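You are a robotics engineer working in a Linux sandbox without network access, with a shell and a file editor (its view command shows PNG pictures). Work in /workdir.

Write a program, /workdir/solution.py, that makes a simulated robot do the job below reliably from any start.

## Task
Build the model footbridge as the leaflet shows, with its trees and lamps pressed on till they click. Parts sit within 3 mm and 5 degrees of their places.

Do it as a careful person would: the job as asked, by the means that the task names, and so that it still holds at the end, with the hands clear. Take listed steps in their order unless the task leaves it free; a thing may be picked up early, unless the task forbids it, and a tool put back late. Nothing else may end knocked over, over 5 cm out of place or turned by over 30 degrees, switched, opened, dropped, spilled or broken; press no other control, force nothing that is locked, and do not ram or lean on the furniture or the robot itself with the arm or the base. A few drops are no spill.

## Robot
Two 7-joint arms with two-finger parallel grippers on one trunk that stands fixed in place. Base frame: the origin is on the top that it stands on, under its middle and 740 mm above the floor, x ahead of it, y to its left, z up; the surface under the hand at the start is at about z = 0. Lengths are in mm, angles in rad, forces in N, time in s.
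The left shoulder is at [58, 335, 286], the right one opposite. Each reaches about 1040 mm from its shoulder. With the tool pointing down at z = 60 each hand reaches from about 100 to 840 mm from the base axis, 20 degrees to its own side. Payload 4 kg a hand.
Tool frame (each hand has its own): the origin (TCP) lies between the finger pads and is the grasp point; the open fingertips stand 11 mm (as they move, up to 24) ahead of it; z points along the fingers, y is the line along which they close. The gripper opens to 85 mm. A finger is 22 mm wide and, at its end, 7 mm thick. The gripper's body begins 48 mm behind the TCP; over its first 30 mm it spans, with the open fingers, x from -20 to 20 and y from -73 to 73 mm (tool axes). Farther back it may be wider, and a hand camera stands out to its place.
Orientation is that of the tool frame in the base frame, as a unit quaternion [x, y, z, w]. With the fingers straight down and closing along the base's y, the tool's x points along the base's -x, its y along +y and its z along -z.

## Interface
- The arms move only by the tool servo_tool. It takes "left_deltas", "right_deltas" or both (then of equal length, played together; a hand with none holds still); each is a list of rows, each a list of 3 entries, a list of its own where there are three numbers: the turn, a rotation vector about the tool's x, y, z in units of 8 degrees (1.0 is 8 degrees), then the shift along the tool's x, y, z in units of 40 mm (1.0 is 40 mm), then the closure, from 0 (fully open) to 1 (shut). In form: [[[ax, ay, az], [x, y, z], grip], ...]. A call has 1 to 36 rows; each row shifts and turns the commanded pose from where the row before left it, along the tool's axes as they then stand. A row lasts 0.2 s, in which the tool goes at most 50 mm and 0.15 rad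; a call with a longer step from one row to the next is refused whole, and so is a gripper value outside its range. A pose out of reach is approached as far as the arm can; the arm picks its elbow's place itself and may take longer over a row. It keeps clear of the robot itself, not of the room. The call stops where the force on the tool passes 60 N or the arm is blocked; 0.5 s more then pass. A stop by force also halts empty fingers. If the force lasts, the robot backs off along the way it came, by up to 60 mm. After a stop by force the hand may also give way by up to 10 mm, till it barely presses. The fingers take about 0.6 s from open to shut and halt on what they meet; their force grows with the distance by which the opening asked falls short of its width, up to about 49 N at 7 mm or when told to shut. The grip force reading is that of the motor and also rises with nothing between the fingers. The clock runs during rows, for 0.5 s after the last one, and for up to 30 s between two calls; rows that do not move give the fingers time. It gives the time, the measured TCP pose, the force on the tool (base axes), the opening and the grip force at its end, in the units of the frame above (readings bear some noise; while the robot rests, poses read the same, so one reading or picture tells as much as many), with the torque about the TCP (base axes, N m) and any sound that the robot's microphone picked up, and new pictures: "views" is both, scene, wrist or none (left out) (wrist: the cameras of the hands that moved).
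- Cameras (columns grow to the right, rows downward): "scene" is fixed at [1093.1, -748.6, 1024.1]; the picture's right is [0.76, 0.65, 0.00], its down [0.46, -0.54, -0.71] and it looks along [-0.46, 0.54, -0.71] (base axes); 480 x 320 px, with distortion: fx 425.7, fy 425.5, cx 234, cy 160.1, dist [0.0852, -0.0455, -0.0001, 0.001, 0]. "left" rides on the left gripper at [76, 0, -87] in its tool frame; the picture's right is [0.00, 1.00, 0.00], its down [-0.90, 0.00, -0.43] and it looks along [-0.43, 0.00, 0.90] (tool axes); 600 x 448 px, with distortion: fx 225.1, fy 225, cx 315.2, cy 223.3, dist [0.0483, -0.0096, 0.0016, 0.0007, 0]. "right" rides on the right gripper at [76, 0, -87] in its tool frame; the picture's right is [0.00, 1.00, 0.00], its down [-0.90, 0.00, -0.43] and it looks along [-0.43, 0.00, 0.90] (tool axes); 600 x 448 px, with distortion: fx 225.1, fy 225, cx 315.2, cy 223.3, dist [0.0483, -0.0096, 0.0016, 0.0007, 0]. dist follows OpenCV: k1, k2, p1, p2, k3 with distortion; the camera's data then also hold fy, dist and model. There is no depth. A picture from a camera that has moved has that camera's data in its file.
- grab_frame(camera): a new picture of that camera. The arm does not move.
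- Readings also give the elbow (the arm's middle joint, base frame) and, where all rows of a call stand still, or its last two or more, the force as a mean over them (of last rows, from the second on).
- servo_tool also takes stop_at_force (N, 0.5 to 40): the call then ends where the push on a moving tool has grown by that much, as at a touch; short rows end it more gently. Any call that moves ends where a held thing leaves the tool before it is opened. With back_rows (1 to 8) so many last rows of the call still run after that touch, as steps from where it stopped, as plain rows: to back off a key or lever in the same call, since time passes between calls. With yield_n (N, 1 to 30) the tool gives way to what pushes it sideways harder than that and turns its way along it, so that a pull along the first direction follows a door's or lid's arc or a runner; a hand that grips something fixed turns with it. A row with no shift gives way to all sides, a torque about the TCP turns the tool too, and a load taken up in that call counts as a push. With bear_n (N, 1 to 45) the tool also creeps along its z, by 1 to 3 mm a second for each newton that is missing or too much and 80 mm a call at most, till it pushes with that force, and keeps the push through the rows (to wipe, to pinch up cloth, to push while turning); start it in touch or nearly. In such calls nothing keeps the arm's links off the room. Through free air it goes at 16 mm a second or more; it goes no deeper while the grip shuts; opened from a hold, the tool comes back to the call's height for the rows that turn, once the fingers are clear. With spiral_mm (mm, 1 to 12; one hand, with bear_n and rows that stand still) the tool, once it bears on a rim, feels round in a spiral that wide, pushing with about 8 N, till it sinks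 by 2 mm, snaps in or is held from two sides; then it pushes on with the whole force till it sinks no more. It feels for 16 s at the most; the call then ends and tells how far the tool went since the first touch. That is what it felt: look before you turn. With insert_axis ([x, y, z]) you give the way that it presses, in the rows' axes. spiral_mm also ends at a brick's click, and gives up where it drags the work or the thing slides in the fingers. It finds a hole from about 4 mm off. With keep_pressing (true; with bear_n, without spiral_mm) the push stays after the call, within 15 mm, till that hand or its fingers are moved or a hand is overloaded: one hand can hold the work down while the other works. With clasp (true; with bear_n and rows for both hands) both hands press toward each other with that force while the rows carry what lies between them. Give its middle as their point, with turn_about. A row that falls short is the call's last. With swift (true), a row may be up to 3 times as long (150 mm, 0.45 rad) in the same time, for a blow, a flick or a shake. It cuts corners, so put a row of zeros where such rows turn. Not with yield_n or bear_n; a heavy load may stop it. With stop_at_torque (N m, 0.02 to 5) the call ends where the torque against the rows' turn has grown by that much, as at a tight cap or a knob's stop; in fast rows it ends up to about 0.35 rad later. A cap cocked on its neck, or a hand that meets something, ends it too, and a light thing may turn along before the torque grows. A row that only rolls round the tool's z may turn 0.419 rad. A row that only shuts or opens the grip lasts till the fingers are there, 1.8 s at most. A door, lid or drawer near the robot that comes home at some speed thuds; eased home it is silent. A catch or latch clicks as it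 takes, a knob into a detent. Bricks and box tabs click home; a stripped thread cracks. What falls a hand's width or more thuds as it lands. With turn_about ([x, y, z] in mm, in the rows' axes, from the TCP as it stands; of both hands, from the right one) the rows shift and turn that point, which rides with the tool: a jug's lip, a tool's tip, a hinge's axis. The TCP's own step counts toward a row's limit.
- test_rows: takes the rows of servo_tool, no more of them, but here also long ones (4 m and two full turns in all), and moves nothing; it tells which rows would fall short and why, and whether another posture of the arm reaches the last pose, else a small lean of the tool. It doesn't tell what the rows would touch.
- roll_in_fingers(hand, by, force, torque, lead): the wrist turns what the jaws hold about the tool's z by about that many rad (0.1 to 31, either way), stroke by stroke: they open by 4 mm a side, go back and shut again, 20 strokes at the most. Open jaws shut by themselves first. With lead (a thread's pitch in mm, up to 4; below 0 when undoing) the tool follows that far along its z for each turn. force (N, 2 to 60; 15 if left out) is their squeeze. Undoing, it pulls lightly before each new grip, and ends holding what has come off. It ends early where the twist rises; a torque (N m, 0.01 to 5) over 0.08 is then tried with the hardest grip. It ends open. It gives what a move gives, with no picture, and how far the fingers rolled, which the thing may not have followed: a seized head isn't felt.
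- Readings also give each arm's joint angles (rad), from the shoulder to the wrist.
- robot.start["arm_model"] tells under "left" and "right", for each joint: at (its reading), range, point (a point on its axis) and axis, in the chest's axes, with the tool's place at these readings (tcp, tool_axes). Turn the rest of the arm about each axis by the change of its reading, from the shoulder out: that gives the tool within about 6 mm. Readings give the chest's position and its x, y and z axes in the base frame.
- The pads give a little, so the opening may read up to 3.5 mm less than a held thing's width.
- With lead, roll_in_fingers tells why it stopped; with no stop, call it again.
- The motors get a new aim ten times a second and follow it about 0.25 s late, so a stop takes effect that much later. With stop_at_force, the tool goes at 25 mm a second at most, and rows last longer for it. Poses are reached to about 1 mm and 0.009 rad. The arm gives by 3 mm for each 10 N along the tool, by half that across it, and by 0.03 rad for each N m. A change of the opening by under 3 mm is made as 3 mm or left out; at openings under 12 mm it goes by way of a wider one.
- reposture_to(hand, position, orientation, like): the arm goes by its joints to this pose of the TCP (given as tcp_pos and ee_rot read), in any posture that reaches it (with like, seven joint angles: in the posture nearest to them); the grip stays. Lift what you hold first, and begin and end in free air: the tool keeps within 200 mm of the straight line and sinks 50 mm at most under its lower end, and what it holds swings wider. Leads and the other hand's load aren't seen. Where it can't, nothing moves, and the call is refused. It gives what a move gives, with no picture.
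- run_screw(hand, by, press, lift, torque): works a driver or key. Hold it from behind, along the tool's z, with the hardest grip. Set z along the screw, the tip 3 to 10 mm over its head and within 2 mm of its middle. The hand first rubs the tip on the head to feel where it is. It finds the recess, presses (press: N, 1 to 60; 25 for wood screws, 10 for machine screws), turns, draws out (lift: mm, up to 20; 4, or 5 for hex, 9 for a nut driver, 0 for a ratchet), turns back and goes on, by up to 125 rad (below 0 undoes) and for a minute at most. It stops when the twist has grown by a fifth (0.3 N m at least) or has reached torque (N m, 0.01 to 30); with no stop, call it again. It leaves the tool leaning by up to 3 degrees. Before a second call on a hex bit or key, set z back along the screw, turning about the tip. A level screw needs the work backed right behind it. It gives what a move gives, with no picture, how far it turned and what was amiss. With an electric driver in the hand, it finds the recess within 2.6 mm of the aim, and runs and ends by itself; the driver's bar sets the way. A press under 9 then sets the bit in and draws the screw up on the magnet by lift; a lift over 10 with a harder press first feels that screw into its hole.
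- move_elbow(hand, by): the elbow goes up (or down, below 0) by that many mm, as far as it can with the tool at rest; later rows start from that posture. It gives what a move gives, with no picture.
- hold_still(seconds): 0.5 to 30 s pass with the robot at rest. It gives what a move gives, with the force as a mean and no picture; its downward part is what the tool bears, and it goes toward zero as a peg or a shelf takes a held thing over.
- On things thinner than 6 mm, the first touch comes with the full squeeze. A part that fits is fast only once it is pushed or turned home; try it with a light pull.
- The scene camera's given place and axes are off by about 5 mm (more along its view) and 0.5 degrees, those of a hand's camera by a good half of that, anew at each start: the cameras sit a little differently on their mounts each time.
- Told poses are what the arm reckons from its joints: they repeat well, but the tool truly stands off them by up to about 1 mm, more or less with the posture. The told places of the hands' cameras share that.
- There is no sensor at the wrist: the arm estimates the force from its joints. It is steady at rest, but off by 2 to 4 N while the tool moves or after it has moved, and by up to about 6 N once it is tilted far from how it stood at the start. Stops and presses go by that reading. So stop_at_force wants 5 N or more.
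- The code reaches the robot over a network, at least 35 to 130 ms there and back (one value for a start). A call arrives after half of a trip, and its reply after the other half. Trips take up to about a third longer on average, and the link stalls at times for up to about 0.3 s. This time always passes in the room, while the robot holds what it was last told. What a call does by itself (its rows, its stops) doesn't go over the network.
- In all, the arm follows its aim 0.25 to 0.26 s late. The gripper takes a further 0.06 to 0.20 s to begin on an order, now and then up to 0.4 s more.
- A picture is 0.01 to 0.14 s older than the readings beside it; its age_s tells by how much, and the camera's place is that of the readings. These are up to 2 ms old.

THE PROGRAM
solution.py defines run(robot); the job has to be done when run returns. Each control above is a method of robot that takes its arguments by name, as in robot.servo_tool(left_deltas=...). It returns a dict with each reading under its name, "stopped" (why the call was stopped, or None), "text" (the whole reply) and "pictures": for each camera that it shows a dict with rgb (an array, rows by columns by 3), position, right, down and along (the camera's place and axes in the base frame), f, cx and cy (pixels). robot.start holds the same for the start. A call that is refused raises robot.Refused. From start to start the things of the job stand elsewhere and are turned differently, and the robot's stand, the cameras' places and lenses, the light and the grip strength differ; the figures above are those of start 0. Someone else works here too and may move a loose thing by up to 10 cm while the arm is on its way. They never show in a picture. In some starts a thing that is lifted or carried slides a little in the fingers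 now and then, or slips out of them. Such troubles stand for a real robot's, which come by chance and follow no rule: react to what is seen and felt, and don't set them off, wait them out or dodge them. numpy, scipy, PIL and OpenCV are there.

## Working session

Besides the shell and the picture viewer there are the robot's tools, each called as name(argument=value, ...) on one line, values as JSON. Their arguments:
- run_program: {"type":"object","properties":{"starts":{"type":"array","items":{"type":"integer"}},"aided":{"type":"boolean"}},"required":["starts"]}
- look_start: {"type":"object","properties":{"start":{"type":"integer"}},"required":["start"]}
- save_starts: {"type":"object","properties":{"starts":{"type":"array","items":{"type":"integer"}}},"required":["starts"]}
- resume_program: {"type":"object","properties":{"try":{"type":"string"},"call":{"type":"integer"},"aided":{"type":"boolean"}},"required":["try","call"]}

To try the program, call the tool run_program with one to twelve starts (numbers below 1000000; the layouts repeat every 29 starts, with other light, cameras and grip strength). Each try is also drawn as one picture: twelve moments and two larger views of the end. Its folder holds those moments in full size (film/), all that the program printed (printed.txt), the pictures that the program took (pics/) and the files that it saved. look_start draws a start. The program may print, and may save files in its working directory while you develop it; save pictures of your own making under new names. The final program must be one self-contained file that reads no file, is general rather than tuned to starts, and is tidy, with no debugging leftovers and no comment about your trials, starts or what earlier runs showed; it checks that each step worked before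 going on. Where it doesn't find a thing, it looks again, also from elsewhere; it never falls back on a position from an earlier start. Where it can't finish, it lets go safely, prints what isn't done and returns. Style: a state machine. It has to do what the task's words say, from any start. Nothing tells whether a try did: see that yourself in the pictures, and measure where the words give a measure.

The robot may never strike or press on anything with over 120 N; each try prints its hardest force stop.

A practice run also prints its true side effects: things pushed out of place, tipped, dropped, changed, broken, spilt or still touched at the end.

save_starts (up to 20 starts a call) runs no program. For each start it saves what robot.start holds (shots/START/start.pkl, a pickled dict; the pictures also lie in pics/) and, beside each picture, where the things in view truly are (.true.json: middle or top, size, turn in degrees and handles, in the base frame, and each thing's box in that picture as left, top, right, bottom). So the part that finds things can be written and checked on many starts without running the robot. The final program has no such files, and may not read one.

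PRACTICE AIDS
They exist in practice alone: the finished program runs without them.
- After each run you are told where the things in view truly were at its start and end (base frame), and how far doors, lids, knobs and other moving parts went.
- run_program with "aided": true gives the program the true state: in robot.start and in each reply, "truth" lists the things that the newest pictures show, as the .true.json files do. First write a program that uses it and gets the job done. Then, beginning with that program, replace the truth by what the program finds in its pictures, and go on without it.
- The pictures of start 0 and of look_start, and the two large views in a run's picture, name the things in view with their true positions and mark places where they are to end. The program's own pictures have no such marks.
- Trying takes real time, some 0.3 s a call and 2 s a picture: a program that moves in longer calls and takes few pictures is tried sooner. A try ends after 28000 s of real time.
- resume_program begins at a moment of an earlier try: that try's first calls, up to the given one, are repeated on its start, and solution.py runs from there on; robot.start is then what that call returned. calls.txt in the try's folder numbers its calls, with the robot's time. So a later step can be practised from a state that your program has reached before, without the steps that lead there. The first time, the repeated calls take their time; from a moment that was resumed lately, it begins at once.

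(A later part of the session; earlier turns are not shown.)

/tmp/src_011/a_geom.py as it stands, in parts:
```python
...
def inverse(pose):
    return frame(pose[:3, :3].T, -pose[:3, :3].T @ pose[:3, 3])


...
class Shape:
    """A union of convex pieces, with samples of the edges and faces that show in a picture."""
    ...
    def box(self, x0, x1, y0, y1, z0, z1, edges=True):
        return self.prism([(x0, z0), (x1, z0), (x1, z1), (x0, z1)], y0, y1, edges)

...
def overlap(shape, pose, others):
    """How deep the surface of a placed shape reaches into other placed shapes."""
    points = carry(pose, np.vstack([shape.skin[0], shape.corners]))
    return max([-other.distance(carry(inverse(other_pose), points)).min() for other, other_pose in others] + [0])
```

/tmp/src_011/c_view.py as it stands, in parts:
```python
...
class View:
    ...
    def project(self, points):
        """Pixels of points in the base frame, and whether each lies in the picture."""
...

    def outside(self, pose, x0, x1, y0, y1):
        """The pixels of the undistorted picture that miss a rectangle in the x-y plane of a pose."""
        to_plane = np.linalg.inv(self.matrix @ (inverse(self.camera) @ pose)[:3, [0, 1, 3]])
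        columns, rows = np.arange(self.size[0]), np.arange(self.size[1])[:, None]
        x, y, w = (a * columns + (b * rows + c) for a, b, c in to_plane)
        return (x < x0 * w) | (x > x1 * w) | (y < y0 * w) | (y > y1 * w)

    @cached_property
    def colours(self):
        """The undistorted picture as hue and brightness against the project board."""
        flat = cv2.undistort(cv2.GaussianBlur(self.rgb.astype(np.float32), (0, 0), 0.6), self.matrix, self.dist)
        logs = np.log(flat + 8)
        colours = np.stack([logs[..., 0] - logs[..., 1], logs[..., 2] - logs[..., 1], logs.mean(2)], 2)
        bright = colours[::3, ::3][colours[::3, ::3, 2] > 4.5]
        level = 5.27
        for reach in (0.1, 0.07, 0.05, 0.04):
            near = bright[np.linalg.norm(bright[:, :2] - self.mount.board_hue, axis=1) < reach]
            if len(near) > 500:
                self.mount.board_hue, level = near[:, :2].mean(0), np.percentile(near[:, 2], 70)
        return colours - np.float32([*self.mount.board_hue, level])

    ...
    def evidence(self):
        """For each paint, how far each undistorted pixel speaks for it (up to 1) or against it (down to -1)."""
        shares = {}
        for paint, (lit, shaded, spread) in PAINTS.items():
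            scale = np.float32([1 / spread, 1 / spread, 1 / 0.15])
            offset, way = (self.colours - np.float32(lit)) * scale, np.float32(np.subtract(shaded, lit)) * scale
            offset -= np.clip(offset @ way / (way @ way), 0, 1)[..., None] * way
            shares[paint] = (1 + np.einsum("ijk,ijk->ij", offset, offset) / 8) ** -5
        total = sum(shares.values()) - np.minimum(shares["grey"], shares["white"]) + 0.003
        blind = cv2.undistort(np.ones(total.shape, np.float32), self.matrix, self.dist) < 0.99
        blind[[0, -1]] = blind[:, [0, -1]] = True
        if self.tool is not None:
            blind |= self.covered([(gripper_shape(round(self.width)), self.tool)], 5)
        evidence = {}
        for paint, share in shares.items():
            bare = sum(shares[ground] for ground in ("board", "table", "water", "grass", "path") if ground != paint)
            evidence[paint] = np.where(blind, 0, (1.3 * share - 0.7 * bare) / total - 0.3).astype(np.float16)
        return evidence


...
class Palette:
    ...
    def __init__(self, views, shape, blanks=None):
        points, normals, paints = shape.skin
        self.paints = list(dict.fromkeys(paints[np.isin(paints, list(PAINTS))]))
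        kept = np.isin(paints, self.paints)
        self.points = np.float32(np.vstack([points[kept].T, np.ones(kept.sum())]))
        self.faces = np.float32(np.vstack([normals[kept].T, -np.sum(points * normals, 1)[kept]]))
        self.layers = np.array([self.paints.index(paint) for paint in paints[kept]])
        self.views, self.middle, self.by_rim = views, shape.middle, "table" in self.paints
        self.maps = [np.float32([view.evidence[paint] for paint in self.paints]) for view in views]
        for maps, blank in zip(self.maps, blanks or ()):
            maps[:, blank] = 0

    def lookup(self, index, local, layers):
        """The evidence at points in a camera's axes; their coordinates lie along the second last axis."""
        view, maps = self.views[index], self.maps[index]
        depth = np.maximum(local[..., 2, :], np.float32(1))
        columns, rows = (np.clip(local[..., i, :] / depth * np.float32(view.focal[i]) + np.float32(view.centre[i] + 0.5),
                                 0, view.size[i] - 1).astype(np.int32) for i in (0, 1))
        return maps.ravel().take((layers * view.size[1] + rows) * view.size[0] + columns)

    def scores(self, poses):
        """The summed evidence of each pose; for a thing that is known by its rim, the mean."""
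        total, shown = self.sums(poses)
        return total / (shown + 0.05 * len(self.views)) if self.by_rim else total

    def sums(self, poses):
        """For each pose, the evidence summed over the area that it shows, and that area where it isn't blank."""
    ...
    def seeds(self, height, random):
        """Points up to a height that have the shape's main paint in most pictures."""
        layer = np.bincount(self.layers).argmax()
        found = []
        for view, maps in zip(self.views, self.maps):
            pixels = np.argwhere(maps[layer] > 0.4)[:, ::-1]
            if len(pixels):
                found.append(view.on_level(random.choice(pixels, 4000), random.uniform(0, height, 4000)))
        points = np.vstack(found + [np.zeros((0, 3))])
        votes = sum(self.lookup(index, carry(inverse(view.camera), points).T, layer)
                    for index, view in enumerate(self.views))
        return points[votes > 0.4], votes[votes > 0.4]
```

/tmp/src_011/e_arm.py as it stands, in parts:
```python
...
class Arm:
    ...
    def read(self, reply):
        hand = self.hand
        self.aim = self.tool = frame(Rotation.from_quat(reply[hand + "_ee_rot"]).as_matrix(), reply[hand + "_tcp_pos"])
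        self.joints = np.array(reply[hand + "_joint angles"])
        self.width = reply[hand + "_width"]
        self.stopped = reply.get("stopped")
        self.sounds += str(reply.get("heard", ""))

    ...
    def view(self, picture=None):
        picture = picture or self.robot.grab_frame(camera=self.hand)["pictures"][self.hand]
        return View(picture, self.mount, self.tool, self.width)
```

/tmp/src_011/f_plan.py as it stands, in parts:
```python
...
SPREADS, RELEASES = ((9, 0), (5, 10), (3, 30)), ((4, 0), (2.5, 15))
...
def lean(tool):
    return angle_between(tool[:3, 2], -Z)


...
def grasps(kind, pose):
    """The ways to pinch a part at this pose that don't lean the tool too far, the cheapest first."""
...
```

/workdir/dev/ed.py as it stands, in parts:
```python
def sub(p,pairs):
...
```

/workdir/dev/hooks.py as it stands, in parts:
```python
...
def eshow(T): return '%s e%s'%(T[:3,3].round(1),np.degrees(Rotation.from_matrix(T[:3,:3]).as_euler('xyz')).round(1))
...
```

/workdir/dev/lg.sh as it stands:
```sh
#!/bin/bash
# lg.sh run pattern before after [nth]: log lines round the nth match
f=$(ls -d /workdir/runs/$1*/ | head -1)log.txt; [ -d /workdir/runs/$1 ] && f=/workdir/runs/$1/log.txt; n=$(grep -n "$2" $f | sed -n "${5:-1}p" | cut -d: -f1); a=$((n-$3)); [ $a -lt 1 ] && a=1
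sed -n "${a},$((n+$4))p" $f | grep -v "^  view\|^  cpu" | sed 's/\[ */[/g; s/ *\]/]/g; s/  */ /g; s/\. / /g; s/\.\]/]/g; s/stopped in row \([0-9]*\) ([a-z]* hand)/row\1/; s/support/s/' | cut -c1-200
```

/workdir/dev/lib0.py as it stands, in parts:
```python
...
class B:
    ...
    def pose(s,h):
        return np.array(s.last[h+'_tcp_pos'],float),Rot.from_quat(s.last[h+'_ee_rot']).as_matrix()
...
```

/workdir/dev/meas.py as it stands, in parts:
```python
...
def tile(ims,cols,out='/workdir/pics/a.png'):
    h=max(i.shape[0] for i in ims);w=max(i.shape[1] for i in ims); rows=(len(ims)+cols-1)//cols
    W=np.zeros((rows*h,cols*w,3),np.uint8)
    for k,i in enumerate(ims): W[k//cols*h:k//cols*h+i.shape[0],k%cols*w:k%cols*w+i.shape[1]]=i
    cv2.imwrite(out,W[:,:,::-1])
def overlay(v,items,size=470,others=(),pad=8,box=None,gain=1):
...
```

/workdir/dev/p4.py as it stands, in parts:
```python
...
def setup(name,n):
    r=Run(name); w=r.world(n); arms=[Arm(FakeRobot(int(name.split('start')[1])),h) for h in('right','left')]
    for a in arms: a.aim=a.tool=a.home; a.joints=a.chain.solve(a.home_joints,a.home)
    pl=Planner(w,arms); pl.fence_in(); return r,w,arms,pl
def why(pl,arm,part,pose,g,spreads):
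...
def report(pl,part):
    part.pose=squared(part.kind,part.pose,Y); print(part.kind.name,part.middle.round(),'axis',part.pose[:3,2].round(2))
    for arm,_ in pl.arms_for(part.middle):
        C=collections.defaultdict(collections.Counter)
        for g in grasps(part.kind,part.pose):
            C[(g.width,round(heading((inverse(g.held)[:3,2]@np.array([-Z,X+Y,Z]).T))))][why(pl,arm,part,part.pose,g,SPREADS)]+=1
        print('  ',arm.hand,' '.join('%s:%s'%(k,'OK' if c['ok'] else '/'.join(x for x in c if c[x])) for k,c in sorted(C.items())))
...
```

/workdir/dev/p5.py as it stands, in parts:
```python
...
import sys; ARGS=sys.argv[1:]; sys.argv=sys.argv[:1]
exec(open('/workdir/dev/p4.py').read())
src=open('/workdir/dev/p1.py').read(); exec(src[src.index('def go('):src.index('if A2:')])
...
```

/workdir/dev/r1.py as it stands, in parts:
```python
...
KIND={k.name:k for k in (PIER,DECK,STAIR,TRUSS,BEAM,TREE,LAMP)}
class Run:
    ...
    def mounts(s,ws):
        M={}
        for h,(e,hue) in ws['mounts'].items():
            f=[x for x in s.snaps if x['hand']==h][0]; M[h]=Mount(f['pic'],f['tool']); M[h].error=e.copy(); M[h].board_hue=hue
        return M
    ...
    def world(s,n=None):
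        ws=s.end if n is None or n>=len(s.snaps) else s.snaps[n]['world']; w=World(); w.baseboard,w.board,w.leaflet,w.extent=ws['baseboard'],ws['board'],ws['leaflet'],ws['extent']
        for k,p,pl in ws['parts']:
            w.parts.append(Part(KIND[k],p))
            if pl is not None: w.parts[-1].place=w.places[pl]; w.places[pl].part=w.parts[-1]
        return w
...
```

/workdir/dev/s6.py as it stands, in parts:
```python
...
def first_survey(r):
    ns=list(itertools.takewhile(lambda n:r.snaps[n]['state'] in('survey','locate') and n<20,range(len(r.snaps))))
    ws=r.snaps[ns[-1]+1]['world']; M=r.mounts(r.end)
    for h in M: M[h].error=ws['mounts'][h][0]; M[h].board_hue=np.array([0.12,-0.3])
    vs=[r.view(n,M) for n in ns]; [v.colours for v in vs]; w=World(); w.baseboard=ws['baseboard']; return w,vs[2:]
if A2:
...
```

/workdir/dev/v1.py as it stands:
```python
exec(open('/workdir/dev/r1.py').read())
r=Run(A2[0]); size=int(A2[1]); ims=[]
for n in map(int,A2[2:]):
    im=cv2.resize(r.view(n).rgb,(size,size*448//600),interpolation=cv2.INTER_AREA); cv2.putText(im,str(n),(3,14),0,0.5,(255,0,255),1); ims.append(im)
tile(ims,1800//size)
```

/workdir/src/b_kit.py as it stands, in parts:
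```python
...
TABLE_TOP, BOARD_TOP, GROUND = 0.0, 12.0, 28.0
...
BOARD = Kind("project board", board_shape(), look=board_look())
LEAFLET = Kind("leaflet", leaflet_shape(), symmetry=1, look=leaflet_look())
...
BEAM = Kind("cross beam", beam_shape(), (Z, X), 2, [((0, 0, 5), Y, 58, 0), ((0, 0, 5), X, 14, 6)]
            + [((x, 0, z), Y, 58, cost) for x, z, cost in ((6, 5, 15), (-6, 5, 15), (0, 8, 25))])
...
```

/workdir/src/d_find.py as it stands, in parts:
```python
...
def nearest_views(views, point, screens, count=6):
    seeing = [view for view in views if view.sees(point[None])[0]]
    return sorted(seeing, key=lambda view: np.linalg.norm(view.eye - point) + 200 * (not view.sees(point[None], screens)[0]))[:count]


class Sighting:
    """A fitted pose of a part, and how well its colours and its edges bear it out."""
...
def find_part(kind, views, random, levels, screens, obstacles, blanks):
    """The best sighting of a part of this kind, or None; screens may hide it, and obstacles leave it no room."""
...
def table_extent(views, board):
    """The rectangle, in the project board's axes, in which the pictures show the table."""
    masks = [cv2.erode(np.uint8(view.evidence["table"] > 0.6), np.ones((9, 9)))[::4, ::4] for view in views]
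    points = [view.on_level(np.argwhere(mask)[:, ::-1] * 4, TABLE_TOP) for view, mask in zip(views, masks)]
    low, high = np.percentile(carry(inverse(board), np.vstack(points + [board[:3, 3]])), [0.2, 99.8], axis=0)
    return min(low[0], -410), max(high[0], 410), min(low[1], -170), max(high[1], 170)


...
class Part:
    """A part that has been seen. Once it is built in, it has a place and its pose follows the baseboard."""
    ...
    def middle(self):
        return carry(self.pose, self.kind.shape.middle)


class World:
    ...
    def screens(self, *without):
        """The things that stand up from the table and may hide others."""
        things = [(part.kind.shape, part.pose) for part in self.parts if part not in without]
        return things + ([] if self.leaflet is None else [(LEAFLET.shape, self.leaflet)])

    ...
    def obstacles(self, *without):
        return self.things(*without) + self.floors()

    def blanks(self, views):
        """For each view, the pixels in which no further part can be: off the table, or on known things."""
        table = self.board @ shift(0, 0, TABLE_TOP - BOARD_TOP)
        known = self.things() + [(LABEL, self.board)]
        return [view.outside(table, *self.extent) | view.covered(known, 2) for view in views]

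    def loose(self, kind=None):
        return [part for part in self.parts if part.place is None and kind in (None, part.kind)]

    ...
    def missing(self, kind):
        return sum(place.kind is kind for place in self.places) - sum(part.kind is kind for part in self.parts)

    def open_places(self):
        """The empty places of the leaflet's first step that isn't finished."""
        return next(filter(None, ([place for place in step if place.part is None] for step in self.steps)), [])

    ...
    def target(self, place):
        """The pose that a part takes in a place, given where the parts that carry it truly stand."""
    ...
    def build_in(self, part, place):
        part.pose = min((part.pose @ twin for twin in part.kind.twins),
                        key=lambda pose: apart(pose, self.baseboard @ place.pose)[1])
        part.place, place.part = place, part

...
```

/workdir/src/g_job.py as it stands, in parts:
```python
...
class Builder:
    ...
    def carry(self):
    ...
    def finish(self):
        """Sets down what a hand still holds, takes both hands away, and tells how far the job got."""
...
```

View /workdir/runs/013_start43/film.png

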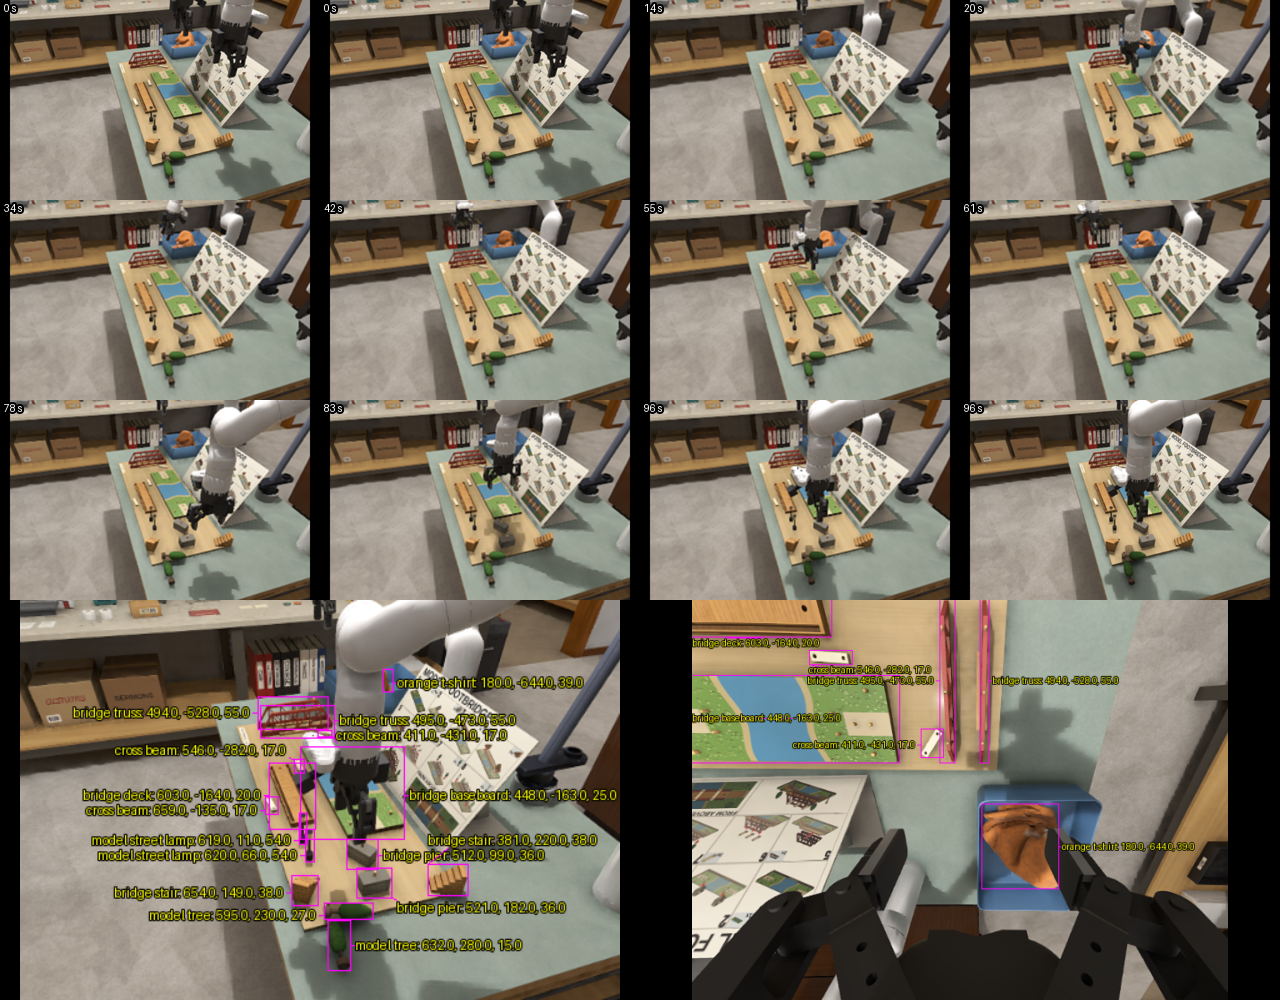

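```bash
cd /workdir; python3 - <<'E'
exec(open('/workdir/dev/ed.py').read())
sub('src/c_view.py',[('''    @cached_property
    def colours(self):''','''    def colours(self):'''),
('''how far each undistorted pixel speaks for it (up to 1) or against it (down to -1)."""
        shares = {}''','''how far each undistorted pixel speaks for it (up to 100) or against it (down to -100)."""
        colours, shares = self.colours(), {}'''),
('(self.colours - np.float32(lit))','(colours - np.float32(lit))'),
('np.where(blind, 0, (1.3 * share - 0.7 * bare) / total - 0.3).astype(np.float16)','np.where(blind, 0, np.round((130 * share - 70 * bare) / total - 30)).astype(np.int8)'),
('self.maps = [np.float32([view.evidence[paint]','self.maps = [np.array([view.evidence[paint]'),
('* view.size[0] + columns)','* view.size[0] + columns) * np.float32(0.01)'),
('maps[layer] > 0.4','maps[layer] > 40'),
('''        total, shown = self.sums(poses)
''','''        total, shown = np.hstack([self.sums(poses[first:first + 1000]) for first in range(0, len(poses), 1000)])
'''),
('"""The evidence at points in','"""The evidence (-1 to 1) at points in'),
])
sub('src/d_find.py',[('view.evidence["table"] > 0.6','view.evidence["table"] > 60')])
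E
sed -i 's/\[v.colours for v in vs\]/[v.colours() for v in vs]/' dev/s6.py; python3 /tmp/mem.py; dev/lg.sh 013_start28 "isn't where" 22 60
```

```text
start 86 86
views 229 161
evidence 240 240
bench 247 241
parts 26 254 254
SEAT
 t418.1 r tcp[474.9 -67.1 147.9] w5.6 g40 F[2 -2 2] off [0.43 0 0.18] 0.22 row13: touch 
RELEASE
 t419.7 r tcp[474.8 -67.1 147.9] w14.0 g0 F[2 -1 2] 
 t421.8 r tcp[474.9 -66.7 196.4] w14.0 g0 F[-1 -1 -0] 
 t423.6 r tcp[474.8 -66.8 196.2] w60.4 g0 F[-1 -1 0] 
CHECK
 baseboard [451.2 -67.8 28.1] e[0 0.3 89.2] s 0.75 996
 t429.4 r tcp[474.8 -67.5 200.5] w85.2 g0 F[2 0 2] 
 baseboard [451.6 -67.5 27.6] e[-0.2 0.1 89.3] s 0.72 1563
 refit deck [0.1 -0.8 36.1] e[1.6 -0 0.1] s 0.67
 refit truss [0.3 -23.1 40] e[-0.1 -0 180] s 0.65
CHOOSE
 plan cross beam [416 -322 17] right place 9 cost 34 width 58 open 76/66 lean 0/0 cam 91/89 tcp in part [0 0 21.57]
APPROACH
 t449.6 r tcp[417.4 -323.2 59.3] w76.5 g0 F[0 -1 1] 
 settle: change 0.8 1.8 s 0.03 252
 FORGET cross beam [416 -322 17]
 SETBACK the cross beam isn't where it was
SEARCH
 t455.4 r tcp[502.2 -318.4 135.4] w85.2 g0 F[-2 -2 -1] 
 t460.9 r tcp[416.5 -321.9 162.2] w85.2 g0 F[1 -1 1] 
 t465.5 r tcp[416.6 -321.7 162.3] w85.2 g0 F[0 -0 1] 
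 t470.0 r tcp[416.1 -321.4 162.9] w85.2 g0 F[0 -1 -0] 
 part tree [538.7 361.8 14.9] [-0 -90 -172.8] 0.71 c0.76
 part tree [673.4 269 27.2] [180 -90 45.9] 0.72 c0.74
 part cross beam [599.1 -284 16.5] [-0 0 -90.4] 0.69 c0.82
 part cross beam [626.6 -330.4 16.5] [-0 -0 -105.4] 0.65 c0.86
 part lamp [623.5 160.1 54] [0 0 89.2] 0.74 c0.18
 part lamp [623 104.9 54] [0 -0 89.2] 0.70 c0.11
 part cross beam [495.7 -350.2 16.5] [-0 0 93.9] 0.69 c0.70
CHOOSE
 plan cross beam [599 -284 17] right place 9 cost 36 width 58 open 76/66 lean 0/0 cam 90/89 tcp in part [0 0 21.57]
APPROACH
 t483.6 r tcp[598.9 -284.6 58] w76.5 g0 F[-0 0 1] 
 settle: change 1.0 0.3 s 0.74 252
GRASP
 t485.3 r tcp[599.5 -282.8 58.5] w76.5 g0 F[-1 0 2] 
 t487.6 r tcp[599.9 -283.1 33.3] w76.5 g0 F[1 -0 2] 
 t488.8 r tcp[599.8 -283.1 33.3] w61.2 g0 F[1 -0 2] 
 t490.3 r tcp[599.9 -283.2 33.4] w58.0 g42 F[1 -0 2] 
 hold: from planned [0.27 0.22 -0.24] r[-0.01 -0.12 0.04] s 0.60
 t492.7 r tcp[599.9 -282.8 54.5] w58.0 g42 F[0 -0 -1] 
CARRY
 t496.3 r tcp[450.6 -137.7 189.9] w58.0 g41 F[1 0 2] 
ALIGN
 slide: best 0.64 held 0.64 [-1.49 0 0.09] r[-0.09 4.99 0.2] 
 hold: from planned [-0.15 0.26 0.02] r[0.01 -0.06 0.02] s 0.65
 baseboard [451.9 -68 27.7] e[-0 0.1 89.2] s 0.78 600
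 refit truss [-0.2 21.1 39.9] e[-0.1 0.1 -0] s 0.52
 refit truss [0.3 -23.4 40] e[-0 0 0] s 0.51
 t498.7 r tcp[451.4 -137.5 178] w58.0 g42 F[1 0 1] off [-0.16 0.13 12.56] 0.08 
SEAT
 t501.9 r tcp[452 -137.5 165.3] w58.0 g41 F[0 0 1] off [-0.12 -0.47 -0.14] 0.08 row12: touch 
RELEASE
 t503.6 r tcp[452.2 -137.5 165.3] w66.4 g0 F[0 1 -0] 
 t505.4 r tcp[451.5 -137.7 190.8] w66.4 g0 F[-0 -1 0] 
 t506.8 r tcp[451.4 -137.7 190.7] w66.4 g0 F[-0 -1 0] 
CHECK
 baseboard [451.6 -68 27.7] e[-0.1 0.3 89.2] s 0.75 1062
 refit cross beam [-70.1 -1.3 116] e[-0.1 -1.2 -179.9] s 0.72
CHOOSE
 plan cross beam [627 -330 17] right place 7 cost 37 width 58 open 76/66 lean 0/0 cam 75/89 tcp in part [0 0 21.57]
APPROACH
 t516.8 r tcp[626.8 -330.6 58.3] w76.5 g0 F[-1 -1 1] 
 settle: change 0.6 0.1 s 0.69 252
GRASP
 t518.7 r tcp[627.3 -329.1 59.2] w76.5 g0 F[0 -0 1] 
```

```bash
cd /workdir; dev/lg.sh 013_start28 "no cross beam" 9 14; grep -n "view" runs/013_start28/log.txt | sed -n '60,66p'; python3 dev/p4.py 013_start28:66 | cut -c1-700
```

```text
 t538.2 r tcp[451.6 -66.8 165.3] w66.4 g0 F[0 -1 3] 
 t540.0 r tcp[452 -67.3 190.2] w66.4 g0 F[0 -1 1] 
 t541.3 r tcp[451.9 -67.3 190] w66.4 g0 F[0 -1 1] 
CHECK
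 baseboard [451.7 -67.8 27.9] e[-0.1 0.2 89.3] s 0.77 1041
 refit cross beam [-0.2 -1.3 116] e[-0.3 -1.3 179.9] s 0.71
CHOOSE
 FORGET cross beam [496 -350 17]
 SETBACK no cross beam is to be had
SEARCH
 t571.4 r tcp[495.5 -350.2 161.7] w85.2 g0 F[-0 -1 2] 
 t576.0 r tcp[496.3 -350.1 161.2] w85.2 g0 F[-1 -0 2] 
 t580.7 r tcp[495.8 -349.8 161.1] w85.2 g0 F[1 -1 1] 
 t585.4 r tcp[495.9 -350.5 161.5] w85.2 g0 F[1 -1 2] 
 part tree [538.7 361.8 14.9] [-0 -90 -172.8] 0.71 c0.76
 part tree [673.4 269 27.2] [180 -90 45.9] 0.72 c0.74
 part lamp [623.5 160.1 54] [0 0 89.3] 0.74 c0.18
 part lamp [623 104.9 54] [0 -0 89.3] 0.70 c0.11
366:  view 59 right
372:  view 60 right
386:  view 61 right
394:  view 62 right
401:  view 63 right
407:  view 64 right
421:  view 65 right
None 2s
```

```bash
cd /workdir; dev/lg.sh 013_start19 "no tree" 4 40 | cut -c1-150; grep -n "part tree" runs/013_start19/log.txt | cut -c1-100
```

```text
 baseboard [406.6 -70.1 27.9] e[0.1 0 90.1] s 0.82 684
 refit tree [160.2 53.4 -0.1] e[0.2 -0.1 -0] s 0.83
CHOOSE
 SETBACK no tree is to be had
RESURVEY
 t680.8 l tcp[400.3 514.1 330.1] w85.1 g0 F[1 -1 -0] 
 t687.9 r tcp[438.3 -90.1 193] w85.1 g0 F[0 -0 0] 
 t696.8 r tcp[395.2 -327.2 199.8] w85.1 g0 F[-0 3 -1] 
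 t700.4 r tcp[384.4 -387.8 201.7] w85.1 g0 F[1 1 0] 
 t708.9 r tcp[436.5 -514.2 203.5] w85.1 g0 F[-0 2 -1] 
 t712.1 r tcp[480.8 -398.3 203.7] w85.1 g0 F[-0 1 -1] 
 t715.8 r tcp[435.1 -256.9 203.5] w85.1 g0 F[0 -1 -0] 
 t719.2 r tcp[414.2 -145.4 193.4] w85.1 g0 F[1 -0 -1] 
 t724.7 r tcp[382.8 -146.8 193.2] w85.1 g0 F[1 1 -0] 
 t727.7 r tcp[383.5 -232.9 203.2] w85.1 g0 F[0 2 -1] 
 t731.5 r tcp[521.9 -429.7 202.7] w85.1 g0 F[0 1 0] 
 t735.2 r tcp[405.9 -514.8 330.3] w85.1 g0 F[1 2 0] 
 t742.5 l tcp[422 -43.3 193.1] w85.1 g0 F[-1 -1 0] 
 t747.3 l tcp[307.2 261.5 283] w85.1 g0 F[0 -0 1] 
 t752.8 l tcp[435.7 339.1 202.3] w85.1 g0 F[-2 -0 1] 
 t756.3 l tcp[432.8 253.2 202.1] w85.1 g0 F[0 -0 1] 
 t759.7 l tcp[470.4 118.3 202.5] w85.1 g0 F[-1 0 1] 
 t763.1 l tcp[404.7 -19.1 193] w85.1 g0 F[0 1 0] 
 t768.4 l tcp[388.3 -23.2 192.7] w85.1 g0 F[-1 -0 -0] 
 t771.9 l tcp[368.5 94.3 202.2] w85.1 g0 F[-1 -1 1] 
 t775.9 l tcp[557.3 255.9 202.7] w85.1 g0 F[0 0 -0] 
56:  part tree [628.3 162.9  27.2] [-90.1 -89.6  57.5] 0.74 c0.72
```

```bash
cd /workdir; cat > /tmp/a.py <<'E'
import sys; sys.argv=sys.argv[:1]
exec(open('/workdir/dev/p4.py').read())
r,w,arms,pl=setup('013_start28',63)
for p in w.loose(BEAM): print(p.middle, carry(inverse(w.board),p.middle))
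p=[p for p in w.loose(BEAM) if abs(p.middle[0]-496)<5][0]; q=[q for q in w.loose(BEAM) if q is not p]
for x in q:
    x.pose=w.target(w.places[7]); w.build_in(x,w.places[7])
report(pl,p); print([ (pl_.kind.name,pl_.pose[:3,3]) for pl_ in w.open_places()])
place=w.open_places()[0]
for arm in arms:
  for g in grasps(BEAM,p.pose):
    if g.seats:
        a=why(pl,arm,p,p.pose,g,SPREADS)
        if a=='ok': print(arm.hand,g.width,inverse(g.held)[:3,3].round(),round(lean(inverse(g.held))),[why(pl,arm,p,w.target(place)@t,g,RELEASES) for t in BEAM.twins])
E
python3 /tmp/a.py | cut -c1-900 | head -50; python3 dev/v1.py 013_start19 500 11 12 13 18 19 14
```

```text
[ 626.77 -329.86   16.5 ] [-276.35 -108.31    4.45]
[ 495.71 -350.22   16.5 ] [-298.04   22.53    4.46]
cross beam [ 496. -350.   17.] axis [-0.  0.  1.]
   right (14, -60):ik (14, -45):ik (14, -30):ik (14, -15):floor (14, 0):floor (14, 15):floor (14, 30):floor (14, 45):floor (14, 60):ik (58, -60):floor (58, -45):floor (58, -30):floor (58, -15):floor (58, 0):floor (58, 15):floor (58, 30):floor (58, 45):floor (58, 60):floor
   left (14, -60):ik (14, -45):ik (14, -30):ik (14, -15):ik (14, 0):ik (14, 15):ik (14, 30):ik (14, 45):ik (14, 60):ik (58, -60):floor (58, -45):floor (58, -30):floor (58, -15):ik (58, 0):ik (58, 15):ik (58, 30):ik (58, 45):ik (58, 60):ik
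[('cross beam', array([ 70.,   0., 116.]))]
```

View /workdir/pics/a.png

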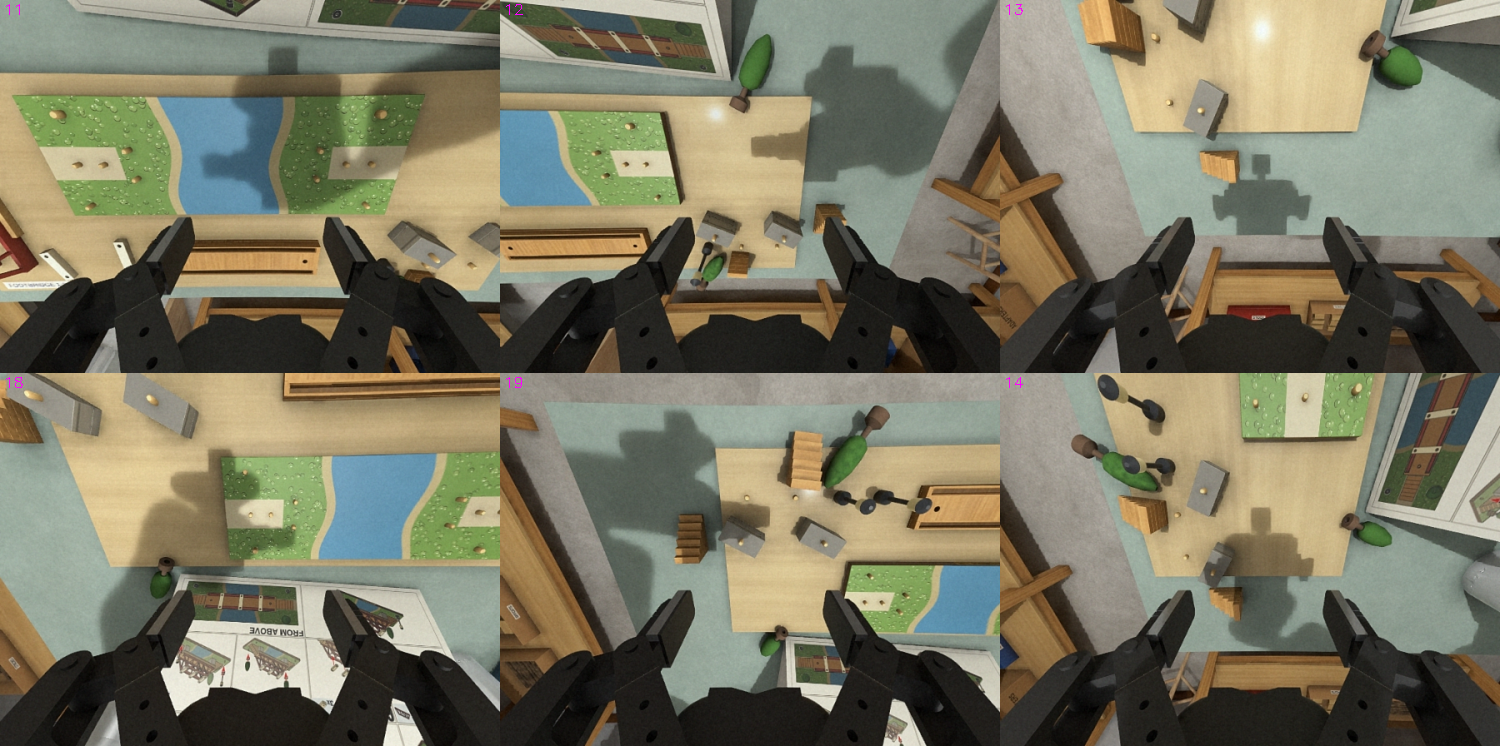

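```bash
cd /workdir; cat dev/r2.py | head -30; python3 dev/s6.py a 013_start19; grep -o '"name": "bridge leaflet"[^}]*' shots/19/pics/*.true.json | head -2 | cut -c1-300
```

```text
exec(open('/workdir/dev/r1.py').read())
# r2.py run size n n n ... : the held (or target) part and the parts near it, as known after each view
r=Run(A2[0]); size=int(A2[1]); ims=[]
for a in A2[2:]:
    n=int(a.rstrip('f')); v=r.view(n); w=r.world(n+1); j=v.job; j2=(r.snaps[n+1]['world'] if n+1<len(r.snaps) else r.end)['job']
    if a.endswith('f') or not j:
        ims.append(overlay(v,[(p.kind.shape,p.pose) for p in w.parts]+[(BASEBOARD.shape,w.baseboard)],size,box=(300,224,300))); continue
    k=KIND[j['kind']]
    pose=v.tool@j2['held'] if v.state=='align' else (r.world(n).parts[j['index']].pose if v.state=='approach' or j['index']>=len(w.parts) else w.parts[j['index']].pose)
    u=visible_edges(v,k.shape,pose)[1]
    if len(u)==0: u=np.array([[0,0],[600,448]])
    c=(u.min(0)+u.max(0))/2; rad=(u.max(0)-u.min(0)).max()/2+18
    others=[(p.kind.shape,p.pose) for i,p in enumerate(w.parts) if i!=j['index']]+[(BASEBOARD.shape,w.baseboard)]
    im=overlay(v,[(k.shape,pose)],size,box=(*c,rad),gain=1.1)
    sc=size/(2*rad)
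    for s,T in others:
        for p in (visible_edges(v,s,T,[(k.shape,pose)])[1]-c)*sc+size/2:
            if abs(p).max()<5000: cv2.circle(im,tuple(np.round(p*16).astype(int)),12,(255,0,255),-1,cv2.LINE_AA,4)
    ims.append(im)
tile(ims,min(len(ims),1800//size))
013_start19 | [475. -69.] 90 c0.59 e0.60 | [276.  18.] -4 c0.43 e0.50 [-589.  590. -200.  446.]
   pier [522. 187.  36.] t0 s0.75 c0.67 [524. 299.  36.] t0 s0.67 c0.74
   deck [561. -69.  20.] t0 s0.66 c0.89
   stair [621. 218.  38.] t0 s0.57 c0.89 [519. 378.  26.] t0 s0.68 c0.82
   truss [ 455. -379.   55.] t0 s0.68 c0.78 [ 456. -434.   55.] t0 s0.69 c0.90
   cross beam [ 361. -340.   17.] t0 s0.81 c0.85 [ 572. -341.   17.] t0 s0.74 c0.92 [ 555. -237.   16.] t180 s0.83 c0.83
   tree MISS MISS
   lamp [576. 160.  54.] t0 s0.77 c0.32 [576. 106.  54.] t0 s0.72 c0.34 29s
```

```bash
cd /workdir; cat > dev/s7.py <<'E'
# s7.py run kind [views a-b]: lists the sightings of a kind
import sys; ARGS=sys.argv[1:]; sys.argv=sys.argv[:1]
exec(open('/workdir/dev/s6.py').read())
r=Run(ARGS[0]); kind=[k for n,k in KIND.items() if ARGS[1] in n][0]
if len(ARGS)>2:
    a,b=map(int,ARGS[2].split('-')); M=r.mounts(r.end); vs=[r.view(n,M) for n in range(a,b+1)]; w=r.world(b); w.levels=w.levels+[GROUND]
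else:
    w,vs=first_survey(r); w=r.world(20); w.parts=[p for p in w.parts if p.kind is not kind]
old=Sighting.__init__; ALL=[]
def new(s,kind,palette,pose,levels,screens,obstacles):
    old(s,kind,palette,pose,levels,screens,obstacles); ALL.append(s)
    print(' guess',carry(pose,kind.shape.middle).round(),pose[:3,2].round(2),'->',carry(s.pose,kind.shape.middle).round(),s.pose[:3,2].round(2),'s%.2f c%.2f m%.1f'%(s.support,s.colour,s.merit),s.is_sound,'overlaps',[(i,round(o,1)) for i,ob in enumerate(obstacles) for o in [overlap(kind.shape,s.pose,[ob])] if o>1],len(obstacles))
Sighting.__init__=new
for i in range(w.missing(kind)):
    seen=find_part(kind,vs,w.random,w.levels,w.screens(),w.obstacles(),w.blanks(vs)); print('found',seen and eshow(seen.pose))
    if seen: w.parts.append(Part(kind,seen.pose))
best=sorted(ALL,key=lambda s:-s.merit)[0]
near=nearest_views(vs,carry(best.pose,kind.shape.middle),w.screens())
ims=[]
for v in near[:4]:
    c=v.project(carry(best.pose,kind.shape.middle)[None])[0][0]
    ims.append(overlay(v,[(kind.shape,best.pose),(LEAFLET.shape,w.leaflet),(BOARD.shape,w.board)],420,box=(*c,60+kind.shape.radius/2)))
tile(ims,4)
E
python3 dev/s7.py 013_start19 tree
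```

```text
 guess [289. 251.  15.] [-0.9   0.45  0.  ] -> [291. 249.  18.] [-0.88  0.45 -0.16] s0.75 c0.76 m19.8 False overlaps [(12, np.float64(6.4))] 17
 guess [628. 164.  27.] [-0.85  0.53  0.  ] -> [628. 163.  27.] [-0.84  0.54 -0.  ] s0.79 c0.86 m15.3 True overlaps [] 17
 guess [291. 251.  17.] [-0.89  0.43 -0.15] -> [291. 249.  18.] [-0.88  0.45 -0.16] s0.75 c0.77 m19.6 False overlaps [(12, np.float64(5.6))] 17
found [666.24 138.63  27.2 ] e[-90.08 -89.39  57.5 ]
 guess [288. 250.  15.] [-0.91  0.42  0.  ] -> [291. 249.  18.] [-0.88  0.45 -0.16] s0.75 c0.76 m19.7 False overlaps [(13, np.float64(6.4))] 18
 guess [290. 246.  27.] [-0.94  0.34  0.09] -> [290. 249.  20.] [-0.9   0.43 -0.11] s0.56 c0.73 m12.5 False overlaps [(13, np.float64(6.2))] 18
 guess [292. 250.  19.] [-0.87  0.44 -0.22] -> [291. 249.  18.] [-0.88  0.45 -0.16] s0.75 c0.76 m19.6 False overlaps [(13, np.float64(5.9))] 18
found None
```

View /workdir/pics/a.png

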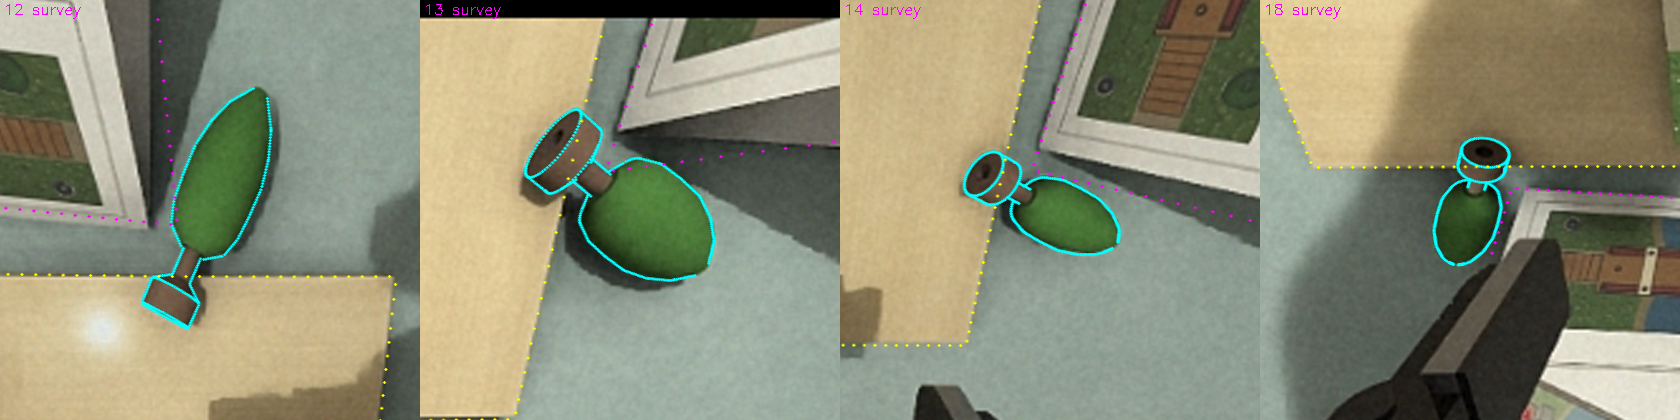

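```bash
cd /workdir; cat > /tmp/a.py <<'E'
import sys; sys.argv=sys.argv[:1]
exec(open('/workdir/dev/r1.py').read())
r=Run('013_start28'); w=r.world(70); ims=[]
rails=Shape()
for x in(-365,-310): rails.box(x-9,x+9,-42,82,0,9)
rails.finish()
for n in (66,67,68,69):
    v=r.view(n); c=v.project(carry(w.board,[(-335,20,0)]))[0][0]
    ims.append(overlay(v,[(rails,w.board)] if n!=66 else [],450,box=(*c,85)))
tile(ims,4)
E
python3 /tmp/a.py
```

```text
Traceback (most recent call last):
  File "/tmp/a.py", line 9, in <module>
    ims.append(overlay(v,[(rails,w.board)] if n!=66 else [],450,box=(*c,85)))
               ~~~~~~~^^^^^^^^^^^^^^^^^^^^^^^^^^^^^^^^^^^^^^^^^^^^^^^^^^^^^^
  File "<string>", line 28, in overlay
ValueError: need at least one array to concatenate
```

View /workdir/pics/a.png

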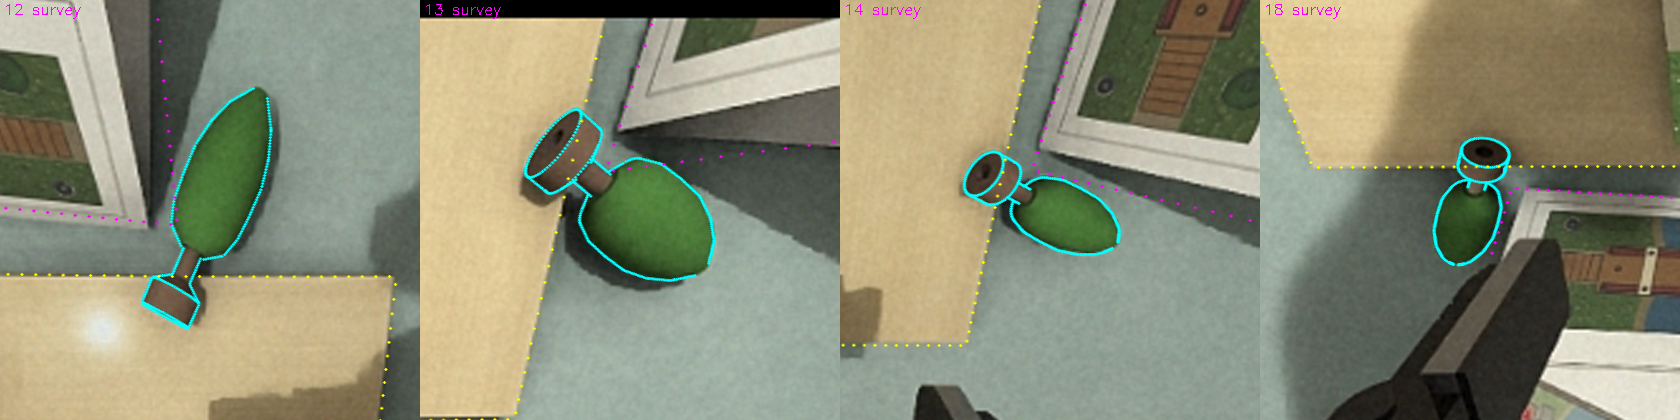

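```bash
cd /workdir; sed -i 's/\[(rails,w.board)\] if n!=66 else \[\]/[(rails,w.board)] if n!=66 else [(BOARD.shape,w.board)]/' /tmp/a.py; python3 /tmp/a.py
```

```text
(no output)
```

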